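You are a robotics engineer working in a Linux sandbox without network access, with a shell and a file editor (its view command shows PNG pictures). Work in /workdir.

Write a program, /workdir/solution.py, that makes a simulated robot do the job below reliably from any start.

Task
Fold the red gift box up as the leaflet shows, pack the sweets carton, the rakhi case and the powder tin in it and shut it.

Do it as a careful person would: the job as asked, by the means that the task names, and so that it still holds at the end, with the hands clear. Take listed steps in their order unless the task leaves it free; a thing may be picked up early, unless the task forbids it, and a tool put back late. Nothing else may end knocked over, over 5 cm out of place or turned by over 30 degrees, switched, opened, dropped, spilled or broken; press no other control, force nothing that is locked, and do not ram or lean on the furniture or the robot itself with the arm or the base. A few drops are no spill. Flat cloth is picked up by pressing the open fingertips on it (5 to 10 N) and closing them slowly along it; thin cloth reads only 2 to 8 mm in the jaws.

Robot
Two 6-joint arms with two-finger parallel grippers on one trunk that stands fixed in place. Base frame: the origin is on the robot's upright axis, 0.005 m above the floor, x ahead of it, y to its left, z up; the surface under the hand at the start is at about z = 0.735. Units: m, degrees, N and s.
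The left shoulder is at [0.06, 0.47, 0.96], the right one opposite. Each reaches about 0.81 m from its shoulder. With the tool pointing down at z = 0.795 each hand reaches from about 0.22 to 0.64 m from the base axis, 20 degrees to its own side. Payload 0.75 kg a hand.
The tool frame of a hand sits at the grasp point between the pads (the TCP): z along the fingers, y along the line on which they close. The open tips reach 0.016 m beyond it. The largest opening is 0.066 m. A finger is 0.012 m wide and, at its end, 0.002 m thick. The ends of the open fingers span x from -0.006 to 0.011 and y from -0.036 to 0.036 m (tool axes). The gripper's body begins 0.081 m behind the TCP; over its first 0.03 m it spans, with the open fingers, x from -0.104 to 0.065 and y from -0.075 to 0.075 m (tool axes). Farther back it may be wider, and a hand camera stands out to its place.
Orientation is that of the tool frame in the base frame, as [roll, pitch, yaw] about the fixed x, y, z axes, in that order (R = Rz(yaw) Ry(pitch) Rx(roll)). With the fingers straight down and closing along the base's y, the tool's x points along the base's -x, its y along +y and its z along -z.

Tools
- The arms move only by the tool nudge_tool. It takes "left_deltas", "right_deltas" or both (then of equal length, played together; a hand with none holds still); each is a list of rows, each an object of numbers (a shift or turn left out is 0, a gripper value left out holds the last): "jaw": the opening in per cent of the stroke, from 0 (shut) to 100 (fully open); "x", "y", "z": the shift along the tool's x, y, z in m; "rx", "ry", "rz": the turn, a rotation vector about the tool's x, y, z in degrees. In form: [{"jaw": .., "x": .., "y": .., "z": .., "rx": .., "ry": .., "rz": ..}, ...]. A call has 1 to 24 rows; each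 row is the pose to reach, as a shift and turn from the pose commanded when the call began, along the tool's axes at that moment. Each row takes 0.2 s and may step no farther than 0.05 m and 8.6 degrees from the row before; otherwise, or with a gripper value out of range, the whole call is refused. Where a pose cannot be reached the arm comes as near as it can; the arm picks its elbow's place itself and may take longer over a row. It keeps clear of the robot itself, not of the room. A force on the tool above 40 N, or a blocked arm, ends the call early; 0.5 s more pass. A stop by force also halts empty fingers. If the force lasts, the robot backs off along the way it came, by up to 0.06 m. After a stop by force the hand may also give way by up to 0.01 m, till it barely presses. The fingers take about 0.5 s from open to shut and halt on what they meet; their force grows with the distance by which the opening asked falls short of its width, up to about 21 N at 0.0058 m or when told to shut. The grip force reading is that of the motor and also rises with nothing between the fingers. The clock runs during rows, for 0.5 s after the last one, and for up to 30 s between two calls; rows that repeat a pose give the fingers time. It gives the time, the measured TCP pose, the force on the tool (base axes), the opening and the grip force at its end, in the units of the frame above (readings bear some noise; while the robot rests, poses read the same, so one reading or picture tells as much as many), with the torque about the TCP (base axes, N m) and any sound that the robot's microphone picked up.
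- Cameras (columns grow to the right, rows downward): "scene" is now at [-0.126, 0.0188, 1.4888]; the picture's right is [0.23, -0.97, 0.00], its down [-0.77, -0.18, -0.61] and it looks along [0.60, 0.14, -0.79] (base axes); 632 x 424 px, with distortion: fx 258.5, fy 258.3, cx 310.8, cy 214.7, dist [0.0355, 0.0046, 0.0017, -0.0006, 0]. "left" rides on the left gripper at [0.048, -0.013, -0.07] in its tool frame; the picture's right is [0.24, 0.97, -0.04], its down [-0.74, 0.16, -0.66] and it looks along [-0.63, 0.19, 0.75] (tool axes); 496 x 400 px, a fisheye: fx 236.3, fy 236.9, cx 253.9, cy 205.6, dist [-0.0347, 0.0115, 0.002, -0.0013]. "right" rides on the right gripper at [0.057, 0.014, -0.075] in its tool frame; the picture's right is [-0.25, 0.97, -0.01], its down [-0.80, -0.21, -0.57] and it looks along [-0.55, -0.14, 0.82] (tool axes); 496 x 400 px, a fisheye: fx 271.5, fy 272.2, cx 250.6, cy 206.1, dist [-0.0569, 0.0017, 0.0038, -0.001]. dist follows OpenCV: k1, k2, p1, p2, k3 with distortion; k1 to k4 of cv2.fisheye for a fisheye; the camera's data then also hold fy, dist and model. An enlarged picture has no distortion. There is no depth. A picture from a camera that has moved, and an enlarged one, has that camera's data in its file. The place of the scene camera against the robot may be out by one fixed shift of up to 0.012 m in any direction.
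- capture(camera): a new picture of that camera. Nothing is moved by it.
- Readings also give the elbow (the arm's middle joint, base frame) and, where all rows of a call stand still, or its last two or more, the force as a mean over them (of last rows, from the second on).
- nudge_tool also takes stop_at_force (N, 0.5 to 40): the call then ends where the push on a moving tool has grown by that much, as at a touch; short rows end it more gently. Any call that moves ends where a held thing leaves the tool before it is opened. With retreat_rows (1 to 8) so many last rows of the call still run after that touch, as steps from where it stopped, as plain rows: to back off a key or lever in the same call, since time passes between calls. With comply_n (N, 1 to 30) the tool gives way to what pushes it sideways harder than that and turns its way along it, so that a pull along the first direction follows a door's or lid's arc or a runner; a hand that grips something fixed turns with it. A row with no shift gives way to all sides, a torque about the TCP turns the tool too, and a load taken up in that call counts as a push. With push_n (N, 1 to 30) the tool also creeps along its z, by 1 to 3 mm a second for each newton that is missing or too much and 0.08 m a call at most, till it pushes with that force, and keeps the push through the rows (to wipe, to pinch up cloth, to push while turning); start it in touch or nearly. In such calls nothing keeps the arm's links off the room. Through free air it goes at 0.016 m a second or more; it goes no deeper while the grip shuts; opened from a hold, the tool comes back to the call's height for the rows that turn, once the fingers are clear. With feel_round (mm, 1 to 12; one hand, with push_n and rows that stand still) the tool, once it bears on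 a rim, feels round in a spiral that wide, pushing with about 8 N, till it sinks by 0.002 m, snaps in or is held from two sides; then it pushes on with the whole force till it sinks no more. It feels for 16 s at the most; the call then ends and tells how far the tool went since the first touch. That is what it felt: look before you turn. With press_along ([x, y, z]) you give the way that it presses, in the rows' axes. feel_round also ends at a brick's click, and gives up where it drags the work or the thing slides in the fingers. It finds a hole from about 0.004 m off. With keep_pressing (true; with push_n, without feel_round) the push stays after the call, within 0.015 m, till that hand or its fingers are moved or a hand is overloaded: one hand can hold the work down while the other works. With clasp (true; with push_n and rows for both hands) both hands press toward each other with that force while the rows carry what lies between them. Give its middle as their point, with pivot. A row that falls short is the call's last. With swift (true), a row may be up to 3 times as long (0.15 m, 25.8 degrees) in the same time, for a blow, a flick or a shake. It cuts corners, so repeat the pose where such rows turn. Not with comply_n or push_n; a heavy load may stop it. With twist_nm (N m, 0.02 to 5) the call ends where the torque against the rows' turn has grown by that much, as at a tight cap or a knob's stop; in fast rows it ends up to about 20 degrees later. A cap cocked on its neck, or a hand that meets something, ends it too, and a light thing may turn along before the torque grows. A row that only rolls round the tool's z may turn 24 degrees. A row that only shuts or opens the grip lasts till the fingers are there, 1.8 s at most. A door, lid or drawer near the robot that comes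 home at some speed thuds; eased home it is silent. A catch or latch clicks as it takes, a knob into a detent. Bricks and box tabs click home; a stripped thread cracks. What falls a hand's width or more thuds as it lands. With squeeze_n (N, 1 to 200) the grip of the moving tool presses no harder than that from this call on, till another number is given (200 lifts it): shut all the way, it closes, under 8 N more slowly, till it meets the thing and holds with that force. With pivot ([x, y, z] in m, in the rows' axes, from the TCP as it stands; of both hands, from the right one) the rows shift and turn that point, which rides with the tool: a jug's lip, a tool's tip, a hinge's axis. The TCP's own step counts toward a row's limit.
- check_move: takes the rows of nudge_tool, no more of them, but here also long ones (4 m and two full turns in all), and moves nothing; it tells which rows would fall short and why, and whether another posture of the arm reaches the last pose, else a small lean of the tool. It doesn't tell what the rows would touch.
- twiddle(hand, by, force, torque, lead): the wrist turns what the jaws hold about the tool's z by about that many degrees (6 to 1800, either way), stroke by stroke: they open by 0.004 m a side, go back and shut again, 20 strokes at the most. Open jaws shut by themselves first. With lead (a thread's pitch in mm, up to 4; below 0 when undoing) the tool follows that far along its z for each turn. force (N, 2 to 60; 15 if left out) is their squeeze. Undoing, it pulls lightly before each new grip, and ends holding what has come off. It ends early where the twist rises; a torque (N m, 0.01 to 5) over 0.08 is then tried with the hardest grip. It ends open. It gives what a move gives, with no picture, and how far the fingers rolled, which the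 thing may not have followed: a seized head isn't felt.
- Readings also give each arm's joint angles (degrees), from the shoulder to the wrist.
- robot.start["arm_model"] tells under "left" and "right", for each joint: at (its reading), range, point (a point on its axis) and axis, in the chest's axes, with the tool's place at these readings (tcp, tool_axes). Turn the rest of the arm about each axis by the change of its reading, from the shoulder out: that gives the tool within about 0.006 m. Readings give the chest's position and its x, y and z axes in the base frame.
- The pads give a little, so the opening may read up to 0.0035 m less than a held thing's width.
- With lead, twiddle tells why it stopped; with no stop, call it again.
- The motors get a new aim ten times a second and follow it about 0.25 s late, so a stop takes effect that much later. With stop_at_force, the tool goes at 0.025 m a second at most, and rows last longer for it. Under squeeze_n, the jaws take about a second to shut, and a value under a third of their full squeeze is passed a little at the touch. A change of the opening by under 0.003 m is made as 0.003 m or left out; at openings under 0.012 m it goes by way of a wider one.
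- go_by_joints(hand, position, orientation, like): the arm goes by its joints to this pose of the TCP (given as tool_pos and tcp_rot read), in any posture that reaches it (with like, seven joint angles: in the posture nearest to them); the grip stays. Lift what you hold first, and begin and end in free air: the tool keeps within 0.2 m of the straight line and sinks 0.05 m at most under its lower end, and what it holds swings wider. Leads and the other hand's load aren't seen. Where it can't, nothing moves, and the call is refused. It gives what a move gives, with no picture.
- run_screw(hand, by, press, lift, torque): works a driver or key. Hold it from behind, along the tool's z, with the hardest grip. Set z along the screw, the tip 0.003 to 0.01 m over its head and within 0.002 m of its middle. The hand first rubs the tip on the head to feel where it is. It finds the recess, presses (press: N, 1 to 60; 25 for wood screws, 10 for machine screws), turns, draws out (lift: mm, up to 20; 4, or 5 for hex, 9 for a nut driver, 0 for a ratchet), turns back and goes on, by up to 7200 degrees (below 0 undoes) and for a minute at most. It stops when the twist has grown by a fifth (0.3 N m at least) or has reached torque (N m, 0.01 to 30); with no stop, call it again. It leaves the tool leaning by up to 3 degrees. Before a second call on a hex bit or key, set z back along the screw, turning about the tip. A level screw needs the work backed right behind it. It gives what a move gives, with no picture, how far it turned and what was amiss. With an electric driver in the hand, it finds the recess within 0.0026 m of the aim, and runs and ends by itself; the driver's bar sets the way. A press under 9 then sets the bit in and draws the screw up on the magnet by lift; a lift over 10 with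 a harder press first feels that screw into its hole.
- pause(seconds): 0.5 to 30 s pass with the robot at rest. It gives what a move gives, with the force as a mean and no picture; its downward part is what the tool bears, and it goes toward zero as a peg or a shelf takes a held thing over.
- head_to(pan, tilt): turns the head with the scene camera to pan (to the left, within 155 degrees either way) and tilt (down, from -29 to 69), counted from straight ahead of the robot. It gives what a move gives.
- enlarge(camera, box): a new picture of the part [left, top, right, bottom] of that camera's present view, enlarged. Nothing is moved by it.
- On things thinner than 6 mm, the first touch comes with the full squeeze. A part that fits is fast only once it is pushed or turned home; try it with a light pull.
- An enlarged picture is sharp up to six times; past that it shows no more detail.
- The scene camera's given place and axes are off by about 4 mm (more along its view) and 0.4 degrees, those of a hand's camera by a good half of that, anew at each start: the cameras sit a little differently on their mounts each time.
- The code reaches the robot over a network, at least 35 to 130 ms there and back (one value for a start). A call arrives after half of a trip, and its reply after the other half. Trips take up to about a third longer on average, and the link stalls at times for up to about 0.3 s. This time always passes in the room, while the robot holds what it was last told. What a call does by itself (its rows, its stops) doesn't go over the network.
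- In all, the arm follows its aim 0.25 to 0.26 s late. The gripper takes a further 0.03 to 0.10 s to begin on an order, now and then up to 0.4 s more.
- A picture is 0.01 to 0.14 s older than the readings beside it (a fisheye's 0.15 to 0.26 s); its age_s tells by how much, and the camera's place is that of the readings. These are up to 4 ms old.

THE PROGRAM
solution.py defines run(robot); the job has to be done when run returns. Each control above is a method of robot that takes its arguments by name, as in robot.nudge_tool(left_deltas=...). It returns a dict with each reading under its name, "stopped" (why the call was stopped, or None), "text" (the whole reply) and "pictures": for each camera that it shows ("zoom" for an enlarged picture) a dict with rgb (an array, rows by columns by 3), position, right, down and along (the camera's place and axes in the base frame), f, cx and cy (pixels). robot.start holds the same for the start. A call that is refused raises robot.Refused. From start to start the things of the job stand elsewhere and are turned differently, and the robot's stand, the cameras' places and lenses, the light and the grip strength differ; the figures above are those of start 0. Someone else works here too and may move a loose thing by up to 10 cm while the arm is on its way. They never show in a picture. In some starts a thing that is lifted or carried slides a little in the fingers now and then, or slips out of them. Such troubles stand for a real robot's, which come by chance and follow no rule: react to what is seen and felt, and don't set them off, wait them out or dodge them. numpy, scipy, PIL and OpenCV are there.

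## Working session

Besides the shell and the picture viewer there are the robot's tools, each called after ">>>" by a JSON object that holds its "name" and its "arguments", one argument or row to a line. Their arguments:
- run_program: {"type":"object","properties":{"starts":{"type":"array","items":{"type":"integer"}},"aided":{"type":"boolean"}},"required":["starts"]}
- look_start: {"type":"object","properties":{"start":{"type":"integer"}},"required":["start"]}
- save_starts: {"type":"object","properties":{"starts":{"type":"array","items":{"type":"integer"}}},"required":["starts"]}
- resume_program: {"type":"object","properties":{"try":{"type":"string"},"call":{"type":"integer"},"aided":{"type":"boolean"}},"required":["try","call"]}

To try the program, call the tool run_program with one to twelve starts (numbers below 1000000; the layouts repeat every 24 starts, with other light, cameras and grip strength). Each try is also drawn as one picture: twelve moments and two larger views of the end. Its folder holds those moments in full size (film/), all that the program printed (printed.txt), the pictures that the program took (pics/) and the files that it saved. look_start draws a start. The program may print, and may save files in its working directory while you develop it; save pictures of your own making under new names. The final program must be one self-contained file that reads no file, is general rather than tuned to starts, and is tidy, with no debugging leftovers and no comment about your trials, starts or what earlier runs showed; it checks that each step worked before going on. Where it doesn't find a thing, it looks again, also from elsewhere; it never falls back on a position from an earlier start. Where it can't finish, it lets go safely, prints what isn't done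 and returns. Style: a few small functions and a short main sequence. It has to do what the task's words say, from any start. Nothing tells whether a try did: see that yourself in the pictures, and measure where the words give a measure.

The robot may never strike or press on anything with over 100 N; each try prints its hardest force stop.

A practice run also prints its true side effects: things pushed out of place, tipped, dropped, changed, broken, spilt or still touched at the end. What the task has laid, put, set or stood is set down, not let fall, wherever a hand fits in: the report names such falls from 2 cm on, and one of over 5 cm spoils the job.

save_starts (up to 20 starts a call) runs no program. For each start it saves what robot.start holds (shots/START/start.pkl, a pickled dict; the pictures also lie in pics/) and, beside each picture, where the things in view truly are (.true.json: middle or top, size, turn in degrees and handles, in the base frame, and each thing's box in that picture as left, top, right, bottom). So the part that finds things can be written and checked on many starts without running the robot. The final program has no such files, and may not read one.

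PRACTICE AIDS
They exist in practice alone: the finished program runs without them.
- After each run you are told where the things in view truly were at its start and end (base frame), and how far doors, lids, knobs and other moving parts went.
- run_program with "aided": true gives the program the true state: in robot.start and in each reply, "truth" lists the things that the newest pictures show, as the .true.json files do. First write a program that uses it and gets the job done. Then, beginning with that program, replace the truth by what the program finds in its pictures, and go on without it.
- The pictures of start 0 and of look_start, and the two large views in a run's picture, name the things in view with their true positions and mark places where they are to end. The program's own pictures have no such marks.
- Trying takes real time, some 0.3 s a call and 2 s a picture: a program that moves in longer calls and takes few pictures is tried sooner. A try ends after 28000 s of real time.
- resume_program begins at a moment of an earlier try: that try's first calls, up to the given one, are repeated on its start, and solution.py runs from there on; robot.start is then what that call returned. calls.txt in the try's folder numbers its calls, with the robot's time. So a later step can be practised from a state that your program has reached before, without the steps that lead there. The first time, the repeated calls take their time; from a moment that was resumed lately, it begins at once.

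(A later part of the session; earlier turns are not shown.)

```bash
cd /workdir && ls && ls src dev old old/src tmp && wc -l src/*.py dev/*.py && cat mk lg
```

```text
dev
lg
mk
old
pics
runs
shots
solution.py
src
start0
tmp
dev:
devtools.py
e1.py
e2.py
e3.py
e4.py
fake.py
kin0.py
lib0.py
shut049.py
vis0.py

old:
dev
src

old/src:
a_geom.py
b_vision.py
c_motion.py
d_fold.py

src:
a_geom.py
b_vision.py
c_motion.py
d_survey.py

tmp:
a.png
ba.py
ba2.py
ba3.py
ba4.py
cal.pkl
cal.py
cal2.py
cal3.pkl
geo.py
id.py
id2.py
last.py
lay.py
m.png
m2.png
mont.py
sub.py
t.png
tip.py
  198 src/a_geom.py
  243 src/b_vision.py
  232 src/c_motion.py
   48 src/d_survey.py
   54 dev/devtools.py
   12 dev/e1.py
   20 dev/e2.py
   23 dev/e3.py
   16 dev/e4.py
   28 dev/fake.py
   25 dev/kin0.py
   50 dev/lib0.py
   23 dev/shut049.py
   47 dev/vis0.py
 1019 total
#!/bin/bash
cat src/*.py dev/devtools.py "$@" > solution.py; python3 -c "import ast;ast.parse(open('/workdir/solution.py').read());exec(open('/workdir/solution.py').read())"
#!/bin/bash
d=$(ls -d runs/${1}*|tail -1); cat $d/log.txt | sed "s/'//g;s/front ear/fe/g;s/back ear/be/g;s/side/s/g;s/near /n/g;s/far /f/g;s/: / /g;s/  */ /g"
```

```bash
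cd /workdir && cat src/a_geom.py src/b_vision.py
```

```text
"""Fold the red gift box, pack three gifts in it and shut it.

Lengths are in millimetres and angles in degrees, except where the robot is called.
Box frame: origin on the table under the middle of the box's floor, y toward the front wall, z up.
A hand's pose is that of the point between its fingertips.
"""
from itertools import product

import cv2
import numpy as np
from numpy.linalg import inv, norm
from scipy.optimize import minimize
from scipy.spatial.transform import Rotation

# ---------------------------------------------------------------- geometry

X, Y, Z = np.eye(3)
DOWN = np.diag([-1.0, 1.0, -1.0])


def rot(vector):
    return cv2.Rodrigues(np.radians(np.asarray(vector, float)))[0]


def rotvec(R):
    return Rotation.from_matrix(R[:3, :3]).as_rotvec(degrees=True)


def pose(p=(0, 0, 0), R=np.eye(3)):
    T = np.eye(4)
    T[:3, :3], T[:3, 3] = R, p
    return T


def offset(six):
    return pose(six[:3], rot(six[3:]))


def about(point, vector):
    R = rot(vector)
    return pose(point - R @ point, R)


def apply(T, points):
    return np.asarray(points, float) @ T[:3, :3].T + T[:3, 3]


def unit(v):
    return v / (norm(v, axis=-1, keepdims=True) + 1e-12)


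def blend(A, B, t):
    return pose(A[:3, 3] + t * (B - A)[:3, 3], A[:3, :3] @ rot(t * rotvec(A[:3, :3].T @ B[:3, :3])))


def wrap(angle, period=360):
    return (angle + period / 2) % period - period / 2


# ---------------------------------------------------------------- the arms

HANDS = ("left", "right")
SHOULDER = {"left": np.array([60.0, 470, 960]), "right": np.array([60.0, -470, 960])}
UPPER_ARM, FOREARM, ELBOW_BEND = 305.9, 300.0, 11.23
WRIST_TO_TIP, TCP_TO_TIP = np.array([2.6, 0, 215.7]), np.array([2.6, 0, 16.0])


def chain(hand, q):
    """Fingertip pose, elbow, wrist and joint axes at the joint angles q."""
    waist = rot(Z * q[0])
    elbow = SHOULDER[hand] + UPPER_ARM * waist @ rot(Y * (q[1] + ELBOW_BEND))[:, 2]
    forearm = waist @ rot(Y * (q[1] + q[2])) @ rot(Z * q[3])
    wrist = elbow + FOREARM * forearm[:, 2]
    R = forearm @ rot(Y * q[4]) @ rot(Z * q[5])
    axes = np.array([Z, waist[:, 1], waist[:, 1], forearm[:, 2], forearm[:, 1], R[:, 2]])
    return pose(wrist + R @ WRIST_TO_TIP, R), elbow, wrist, axes


def joints(hand, T):
    """Joint angles for a fingertip pose, elbow up and wrist bent down; the arm stretches toward one too far off."""
    d = T[:3, 3] - T[:3, :3] @ WRIST_TO_TIP - SHOULDER[hand]
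    reach = min(norm(d), UPPER_ARM + FOREARM - 0.01)
    waist, slope = np.degrees([np.arctan2(d[1], d[0]), np.arccos(d[2] / norm(d))])
    upper, fore = (np.degrees(np.arccos((a * a + reach * reach - b * b) / (2 * a * reach)))
                   for a, b in ((UPPER_ARM, FOREARM), (FOREARM, UPPER_ARM)))
    M = (rot(Z * waist) @ rot(Y * (slope + fore))).T @ T[:3, :3]
    wrist = np.degrees([np.arctan2(M[1, 2], M[0, 2]), np.arccos(min(M[2, 2], 1)), np.arctan2(M[2, 1], -M[2, 0])])
    return np.array([waist, slope - upper - ELBOW_BEND, upper + fore + ELBOW_BEND, *wrist])


def sag_and_friction(hand, q, push=(0, 0, 0)):
    """How far each joint gives under the arm's weight and the fingertips' push, and how far it trails its command."""
    T, elbow, wrist, axes = chain(hand, q)
    gripper = 0.1 * T[:3, 2] + 0.007 * T[:3, 0]
    forearm = gripper + 1.75e-3 * (wrist - elbow)
    arm = forearm + 3.04e-3 * (elbow - SHOULDER[hand])
    load = (np.cross(Z, [arm, arm, forearm, gripper, gripper, gripper]) * axes).sum(1)
    torque = np.cross(axes, T[:3, 3] - np.array([SHOULDER[hand]] * 2 + [elbow] + [wrist] * 3)) @ push / 1000
    sag = load * [0, 1.02, 0.98, 4.18, 1.58, 0] - torque * [0.25, 0.19, 0.2, 0.45, 0.45, 1.0]
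    return sag, [0.12, 0.19, 0.42, 0.12, 0.17, 0.13] + abs(sag) * [0, 0.59, 0, 0.39, 0, 0]


def hand_balls():
    """Balls (x, y, z, radius, side of the jaw) that fill a shut hand, in the axes of its fingertips."""
    finger = [(0, 0.7 * r, -2.7 * r, r) for r in (2, 3, 4.5)]
    finger += [(s * x, y, z, r) for s in (-1, 1) for x, y, z, r in
               ((4, 1, -3, 1.7), (5, 2, -8, 2.7), (6, 4, -15, 4), (7, 6, -23, 5.5), (9, 8.5, -33, 7.5),
                (11, 12, -46, 10), (16, 14.5, -61, 12), (16, 16, -77, 13))]
    balls = [(x, side * y, z, r, side) for side in (-1, 1) for x, y, z, r in finger]
    balls += [(0, y, -108, 26, 0) for y in (-58, -30, 0, 30, 58)]
    balls += [(0, 0, z, 38, 0) for z in (-145, -180, -215)]
    return np.array(balls + [(50, 0, -95, 25, 0), (-85, 0, -137, 34, 0), (-50, 0, -143, 22, 0)], float)


HAND_BALLS = hand_balls()


def arm_balls(hand, q, opening):
    """Centres and radii of balls that fill an arm."""
    T, elbow, wrist, _ = chain(hand, q)
    links = np.r_[np.linspace(wrist, elbow, 9)[1:], np.linspace(elbow, SHOULDER[hand], 7)[1:], [SHOULDER[hand] - 90 * Z]]
    return (np.r_[apply(T, HAND_BALLS[:, :3] + HAND_BALLS[:, 4:] * Y * opening / 2), links],
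            np.r_[HAND_BALLS[:, 3], [36] * 5, [55] * 3, [45] * 6, 100])


# ---------------------------------------------------------------- the box

CARD = 1.5


def box_panels():
    """name: (parent, outline in the flat blank); an outline's first edge is the crease to its parent."""
    def strip(y0, y1, w0, w1):
        return [(-w0, y0), (w0, y0), (w1, y1), (-w1, y1)]

    panels = {"floor": (None, strip(-74.5, 74.5, 91, 91)),
              "front": ("floor", strip(74.5, 126.5, 91, 91)),
              "rim": ("front", strip(126.5, 131.4, 88.6, 88.6)),
              "inner": ("rim", strip(131.4, 182.3, 88.6, 85.9)),
              "back": ("floor", strip(-74.5, -126.5, 91, 91)),
              "lid": ("back", strip(-126.5, -269, 87.3, 87.3)),
              "flap": ("lid", strip(-269, -313.3, 83.2, 71.5))}
    for side, s in (("far", 1), ("near", -1)):
        for name, parent, outline in (
                ("side", "floor", [(91, -72.3), (91, 72.3), (142.9, 72.3), (142.9, -72.3)]),
                ("front ear", side + " side", [(92.5, 72.3), (141.5, 72.3), (141.5, 112), (131.4, 132.2), (92.5, 132.2)]),
                ("back ear", side + " side", [(92.5, -72.3), (141.5, -72.3), (141.5, -109.2), (131.6, -129.1), (92.5, -129.1)]),
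                ("wing", "lid", [(87.3, -264), (87.3, -129.5), (97, -133), (106.4, -139.4), (120.6, -157.5), (132.4, -181),
                                 (132.4, -246.5)])):
            panels[f"{side} {name}"] = (parent, [(s * x, y) for x, y in outline])
    return {name: (parent, anticlockwise(np.c_[outline, [CARD / 2] * len(outline)]))
            for name, (parent, outline) in panels.items()}


def anticlockwise(corners):
    turning = np.cross(corners[1] - corners[0], corners[2] - corners[1])[2]
    return corners if turning > 0 else np.roll(corners[::-1], 2, axis=0)


PANELS = box_panels()
CREASES = list(PANELS)[1:]


def panel_frames(box, angles):
    """For each panel, the motion that takes it from the flat blank to its place."""
    frames = {"floor": box}
    for name in CREASES:
        parent, corners = PANELS[name]
        frames[name] = frames[parent] @ about(corners[0], unit(corners[1] - corners[0]) * angles.get(name, 0))
    return frames


def edge_points(step=4.0):
    """Points along all panels' edges: place, direction and number of the panel."""
    rows = [(*(a + unit(b - a) * t), *unit(b - a), k)
            for k, (_, corners) in enumerate(PANELS.values())
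            for a, b in zip(corners, np.roll(corners, -1, axis=0)) for t in np.arange(3, norm(b - a) - 2, step)]
    rows = np.array(rows)
    return rows[:, :3], rows[:, 3:6], rows[:, 6].astype(int)


EDGE_AT, EDGE_ALONG, EDGE_PANEL = edge_points()


def cast(frames, origin, rays):
    """Distance to the first panel along each ray and that panel's number (-1 for none)."""
    depth, hit = np.full(len(rays), np.inf), np.full(len(rays), -1)
    for k, (name, (_, corners)) in enumerate(PANELS.items()):
        back = inv(frames[name])
        o, d = apply(back, origin), rays @ back[:3, :3].T
        t = (CARD / 2 - o[2]) / (d[:, 2] + 1e-12)
        inward = np.cross(Z, unit(np.roll(corners, -1, axis=0) - corners))
        inside = ((o + t[:, None] * d) @ inward.T > (corners * inward).sum(1) - 0.8).all(1)
        first = inside & (t > 0) & (t < depth)
        depth[first], hit[first] = t[first], k
    return depth, hit


# ---------------------------------------------------------------- seeing

DECK_EDGE, DECK_TOP = 186.0, 833.0
SEEN = 0.5


class View:
    """A picture with its camera and the arms' readings."""

    def __init__(self, camera, picture, q, openings):
        self.camera, self.data, self.q, self.openings = camera, picture, dict(q), dict(openings)
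        self.rgb = cv2.GaussianBlur(picture["rgb"].astype(np.float32), (0, 0), 0.7)
        u, _, vt = np.linalg.svd(np.array([picture["right"], picture["down"], picture["along"]]).T)
        self.mount = pose(1000 * np.array(picture["position"]), u @ vt)
        if camera in HANDS:
            self.mount = inv(chain(camera, q[camera])[0]) @ self.mount

    def pixels(self, points):
        """Where points, given in the camera's axes, show."""
        x, y, z = np.moveaxis(points, -1, 0)
        model, k = self.data.get("model"), self.data.get("dist")
        if model == "fisheye":
            r = np.hypot(x, y) + 1e-9
            t = np.minimum(np.arctan2(r, z), 1.6)
            s = t * (1 + k[0] * t ** 2 + k[1] * t ** 4 + k[2] * t ** 6 + k[3] * t ** 8) / r
            a, b = x * s, y * s
        else:
            a, b = x / np.maximum(z, 1e-3), y / np.maximum(z, 1e-3)
            if model:
                r = a * a + b * b
                s = 1 + k[0] * r + k[1] * r * r + k[4] * r ** 3
                a, b = a * s + 2 * k[2] * a * b + k[3] * (r + 2 * a * a), b * s + k[2] * (r + 2 * b * b) + 2 * k[3] * a * b
        return np.stack([self.data["f"] * a + self.data["cx"], self.data.get("fy", self.data["f"]) * b + self.data["cy"]], -1)

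    def colours(self, pixels):
        return cv2.remap(self.rgb, pixels.astype(np.float32), None, cv2.INTER_LINEAR)


def redness(rgb):
    return (rgb[..., 0] - rgb[..., 1]) / (rgb[..., 0] + rgb[..., 1] + 10)


STATE = ["x", "y", "z", "pitch", "roll", "yaw"] + CREASES
BOX, FOLDS = slice(0, 6), slice(6, 20)
ERRORS = {"scene": slice(20, 26), "left": slice(26, 44), "right": slice(44, 62)}


def box_pose(x):
    """The box may be pitched up on its front edge or rolled up on its far edge."""
    return pose(x[:3], rot(Z * x[5])) @ about(75 * Y, -X * x[3]) @ about(91 * X, Y * x[4])


def true_tip(x, hand, q):
    errors = x[ERRORS[hand]]
    return arm_base(x, hand) @ chain(hand, q + errors[12:])[0]


def arm_base(x, hand):
    return pose(SHOULDER[hand]) @ offset(x[ERRORS[hand]][6:12]) @ pose(-SHOULDER[hand])


def camera_pose(x, view):
    T = view.mount @ offset(x[ERRORS[view.camera]][:6])
    return true_tip(x, view.camera, view.q[view.camera]) @ T if view.camera in HANDS else T


def colours_at(x, view, points):
    return view.colours(view.pixels(apply(inv(camera_pose(x, view)), points)))


def grid(xs, ys, z=0.0):
    return np.stack(np.broadcast_arrays(np.asarray(xs, float)[:, None], ys, z), -1)


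def edges_in_space(x):
    frames = panel_frames(box_pose(x), dict(zip(CREASES, x[FOLDS])))
    T = np.array(list(frames.values()))[EDGE_PANEL]
    return np.einsum("nij,nj->ni", T[:, :3, :3], EDGE_AT) + T[:, :3, 3], T[:, :3, :3], frames


def unhidden(x, view, points):
    """Which points the robot itself doesn't hide from a camera."""
    camera = camera_pose(x, view)
    eye = camera[:3, 3]
    rays, depth = unit(points - eye), norm(points - eye, axis=1)
    free = rays @ camera[:3, 2] > 0.55
    for hand in HANDS:
        centres, radii = arm_balls(hand, joints(hand, true_tip(x, hand, view.q[hand])), view.openings[hand])
        along, distance = rays @ (centres - eye).T, norm(centres - eye, axis=1)
        radii = radii + 1 + 0.012 * distance
        free &= ~((distance ** 2 - along ** 2 < radii ** 2) & (along > 0) & (along < depth[:, None]) & (distance > 1.3 * radii)).any(1)
    if view.camera == "scene":
        free &= eye[0] + rays[:, 0] * (DECK_TOP - eye[2]) / rays[:, 2] > DECK_EDGE + 8
    return free


def edge_motion(x, view, free):
    """Pixels of all edge points and how they move with the free parts of the state."""
    points, back = edges_in_space(x)[0], inv(camera_pose(x, view))
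    pixels = view.pixels(apply(back, points))
    J = np.zeros((len(points), 2, len(x)))
    for i in np.r_[BOX, FOLDS, ERRORS[view.camera]]:
        if free[i]:
            moved = x + 0.01 * (np.arange(len(x)) == i)
            seen = apply(back, edges_in_space(moved)[0]) if i < FOLDS.stop else apply(inv(camera_pose(moved, view)), points)
            J[:, :, i] = (view.pixels(seen) - pixels) / 0.01
    return J


def visible_edges(x, view):
    """Edge points that should show: number, pixel, outward normal, and whether no card lies behind them."""
    points, axes, frames = edges_in_space(x)
    camera = camera_pose(x, view)
    eye, back = camera[:3, 3], inv(camera)
    rays, depth = unit(points - eye), norm(points - eye, axis=1)
    along, face = np.einsum("nij,nj->ni", axes, EDGE_ALONG), axes[:, :, 2]
    out = unit(np.cross(along, rays)) * np.sign((rays * face).sum(1))[:, None]
    aside = out * (1.2 + 2.5 * depth / view.data["f"])[:, None]
    behind_depth, behind = cast(frames, eye, unit(points + aside - eye))
    faces = np.array([T[:3, 2] for T in frames.values()])
    distinct = (behind < 0) | (abs((faces[behind] * face).sum(1)) < 0.85) & (behind_depth > depth - 15)
    index = np.flatnonzero(distinct & (cast(frames, eye, rays)[0] > depth - 4) & unhidden(x, view, points))
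    points = (points + face * CARD / 2 * np.sign((out * face).sum(1))[:, None])[index]
    pixels = view.pixels(apply(back, points))
    normal = unit(view.pixels(apply(back, points + 0.1 * along[index])) - pixels)[:, ::-1] * [1, -1]
    normal *= np.sign(((view.pixels(apply(back, points + 0.1 * out[index])) - pixels) * normal).sum(1))[:, None]
    inside = ((pixels > 3) & (pixels < np.array(view.rgb.shape[1::-1]) - 4)).all(1)
    return index[inside], pixels[inside], normal[inside], behind[index][inside] < 0


def edge_strength(view, pixels, normal, outline, reach):
    """How much each place along the normals looks like an edge of the card; 1 is just enough."""
    steps = np.arange(-reach - 3, reach + 3.01, 0.5)
    rgb = view.colours(pixels[:, None] + normal[:, None] * steps[:, None])
    red, light = redness(rgb), np.log(rgb.sum(2) + 30)
    against_table = (red[:, 4:-8] - red[:, 8:-4]) / 0.05
    against_card = abs(light[:, 4:-8] - light[:, 8:-4]) / 0.06 * (red[:, 12:] > 0.2)
    strength = np.where(outline[:, None], against_table, against_card)
    return steps[6:-6], strength * (red[:, 3:-9] > 0.2) * (rgb[:, 12:].max(2) > 25)


def find_edges(x, view, reach):
    """Edge points found within reach pixels of their expected place: number, normal and distance."""
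    index, pixels, normal, outline = visible_edges(x, view)
    if not len(index):
        return index, normal, np.zeros(0), index
    steps, strength = edge_strength(view, pixels, normal, outline, reach)
    peak = (strength[:, 1:-1] >= strength[:, :-2]) & (strength[:, 1:-1] >= strength[:, 2:]) & (strength[:, 1:-1] > 1)
    k = (peak * np.minimum(strength, 3 + 0.1 * strength)[:, 1:-1] / (1 + (steps[1:-1] / reach) ** 2)).argmax(1) + 1
    a, b, c = (strength[np.arange(len(k)), k + i] for i in (-1, 0, 1))
    found = peak.any(1)
    return index[found], normal[found], (steps[k] + 0.25 * (a - c) / np.minimum(a - 2 * b + c, -1e-6))[found], index


def evidence(x, views):
    """How well the views bear a state out: edges that show count for it, edges that are missing against it."""
    return sum(len(found) - 0.45 * len(expected) for found, _, _, expected in (find_edges(x, view, 4) for view in views))


def locate(x, view, turns, reach):
    """The state with the box moved and turned to where its silhouette best covers red."""
    eye, half, cell = camera_pose(x, view)[:3, 3], 380, 4
    steps = np.arange(-half - reach, half + reach, cell)
    red = np.clip(redness(colours_at(x, view, x[:3] + grid(steps, steps))), 0.1, 0.4)
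    matches = []
    for turn in turns:
        mask = np.zeros((2 * half // cell,) * 2, np.float32)
        for name, T in panel_frames(box_pose(x) @ pose(R=rot(Z * turn)), dict(zip(CREASES, x[FOLDS]))).items():
            rays = apply(T, PANELS[name][1]) - eye
            shadow = eye + rays * (x[2] - eye[2]) / rays[:, 2:] - x[:3]
            cv2.fillConvexPoly(mask, np.round((shadow[:, 1::-1] + half) / cell).astype(np.int32), 1)
        band = cv2.dilate(mask, np.ones((11, 11))) - mask
        _, score, _, (j, i) = cv2.minMaxLoc(cv2.matchTemplate(red, mask / mask.sum() - band / band.sum(), cv2.TM_CCORR))
        matches.append((score, i * cell - reach, j * cell - reach, turn))
    moved = x.copy()
    moved[[0, 1, 5]] += max(matches)[1:]
    return moved


class Belief:
    """Mean and covariance of the box's pose, its creases' angles and the errors of the cameras and the arms."""

    def __init__(self):
        arm = [2, 2, 2, 0.25, 0.25, 0.25, 3, 3, 3, 0.4, 0.4, 0.4, 0.4, 0.6, 0.6, 2, 2, 3]
        self.x = np.r_[450, 0, 735, np.zeros(59)]
        self.cov = np.diag(np.square([30, 30, 10, 0.01, 0.01, 5] + [0.01] * 14 + [7, 7, 8, 0.4, 0.4, 0.4] + arm + arm))

    @property
    def box(self):
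        return pose(self.x[:3], rot(Z * self.x[5]))

    @property
    def frames(self):
        return panel_frames(box_pose(self.x), self.angles)

    @property
    def angles(self):
        return dict(zip(CREASES, self.x[FOLDS]))

    def expect(self, name, angle, spread):
        i = STATE.index(name)
        self.x[i], self.cov[i], self.cov[:, i] = angle, 0, 0
        self.cov[i, i] = spread ** 2

    def loosen(self, shift, turn, hands=()):
        self.cov[[0, 1, 5], [0, 1, 5]] += np.square([shift, shift, turn])
        for hand in hands:
            i = np.r_[ERRORS[hand]][6:]
            self.cov[i, i] += np.square([0.3] * 3 + [0.02] * 3 + [0.05, 0.05, 0.05, 0.15, 0.15, 0.15])

    def fit(self, views, reaches, start=None):
        """The state that best explains the views, its covariance, and the share of expected edges that were found."""
        x = (self.x if start is None else start).copy()
        prior, free = inv(self.cov), np.diag(self.cov) > 0.011 ** 2
        motions = [edge_motion(x, view, free) for view in views]
        for reach in reaches:
            found = [find_edges(x, view, reach) for view in views]
            J = np.concatenate([np.einsum("nk,nkp->np", f[1], motion[f[0]]) for f, motion in zip(found, motions)])
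            miss, step = np.concatenate([f[2] for f in found]), np.zeros(len(x))
            for scale in np.maximum(0.5, reach * np.array([0.6, 0.4, 0.25, 0.15, 0.15])):
                weight = 1 / (1 + ((miss - J @ step) / scale) ** 2) ** 2 / (3 * scale) ** 2
                information = prior + J.T @ (J * weight[:, None])
                step = np.linalg.solve(information, prior @ (self.x - x) + J.T @ (weight * miss))
            x += step
            if abs(step).max() > 3:
                motions = [edge_motion(x, view, free) for view in views]
        return x, inv(information), (abs(miss - J @ step) < 1.2).sum() / (sum(len(f[3]) for f in found) + 5)

    def update(self, views, doubts=()):
        """Take in new views, trying every angle for the creases in doubt; returns the share of edges found."""
        start = self.fit(views[:1], (30, 15, 8, 4))[0]
        x, cov, share = self.fit(views, (24, 16, 10, 5, 3, 2), start)
        for name in doubts:
            i = STATE.index(name)
            best = max((np.r_[x[:i], angle, x[i + 1:]] for angle in [x[i], *range(-3, 130, 3)]), key=lambda y: evidence(y, views))
            if abs(best[i] - x[i]) > 4 and evidence(best, views) > evidence(x, views) + 3:
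                self.expect(name, best[i], 3)
                x, cov, share = self.fit(views, (8, 5, 3, 2), best)
        if share > SEEN:
            self.x, self.cov = x, cov
        return share
```

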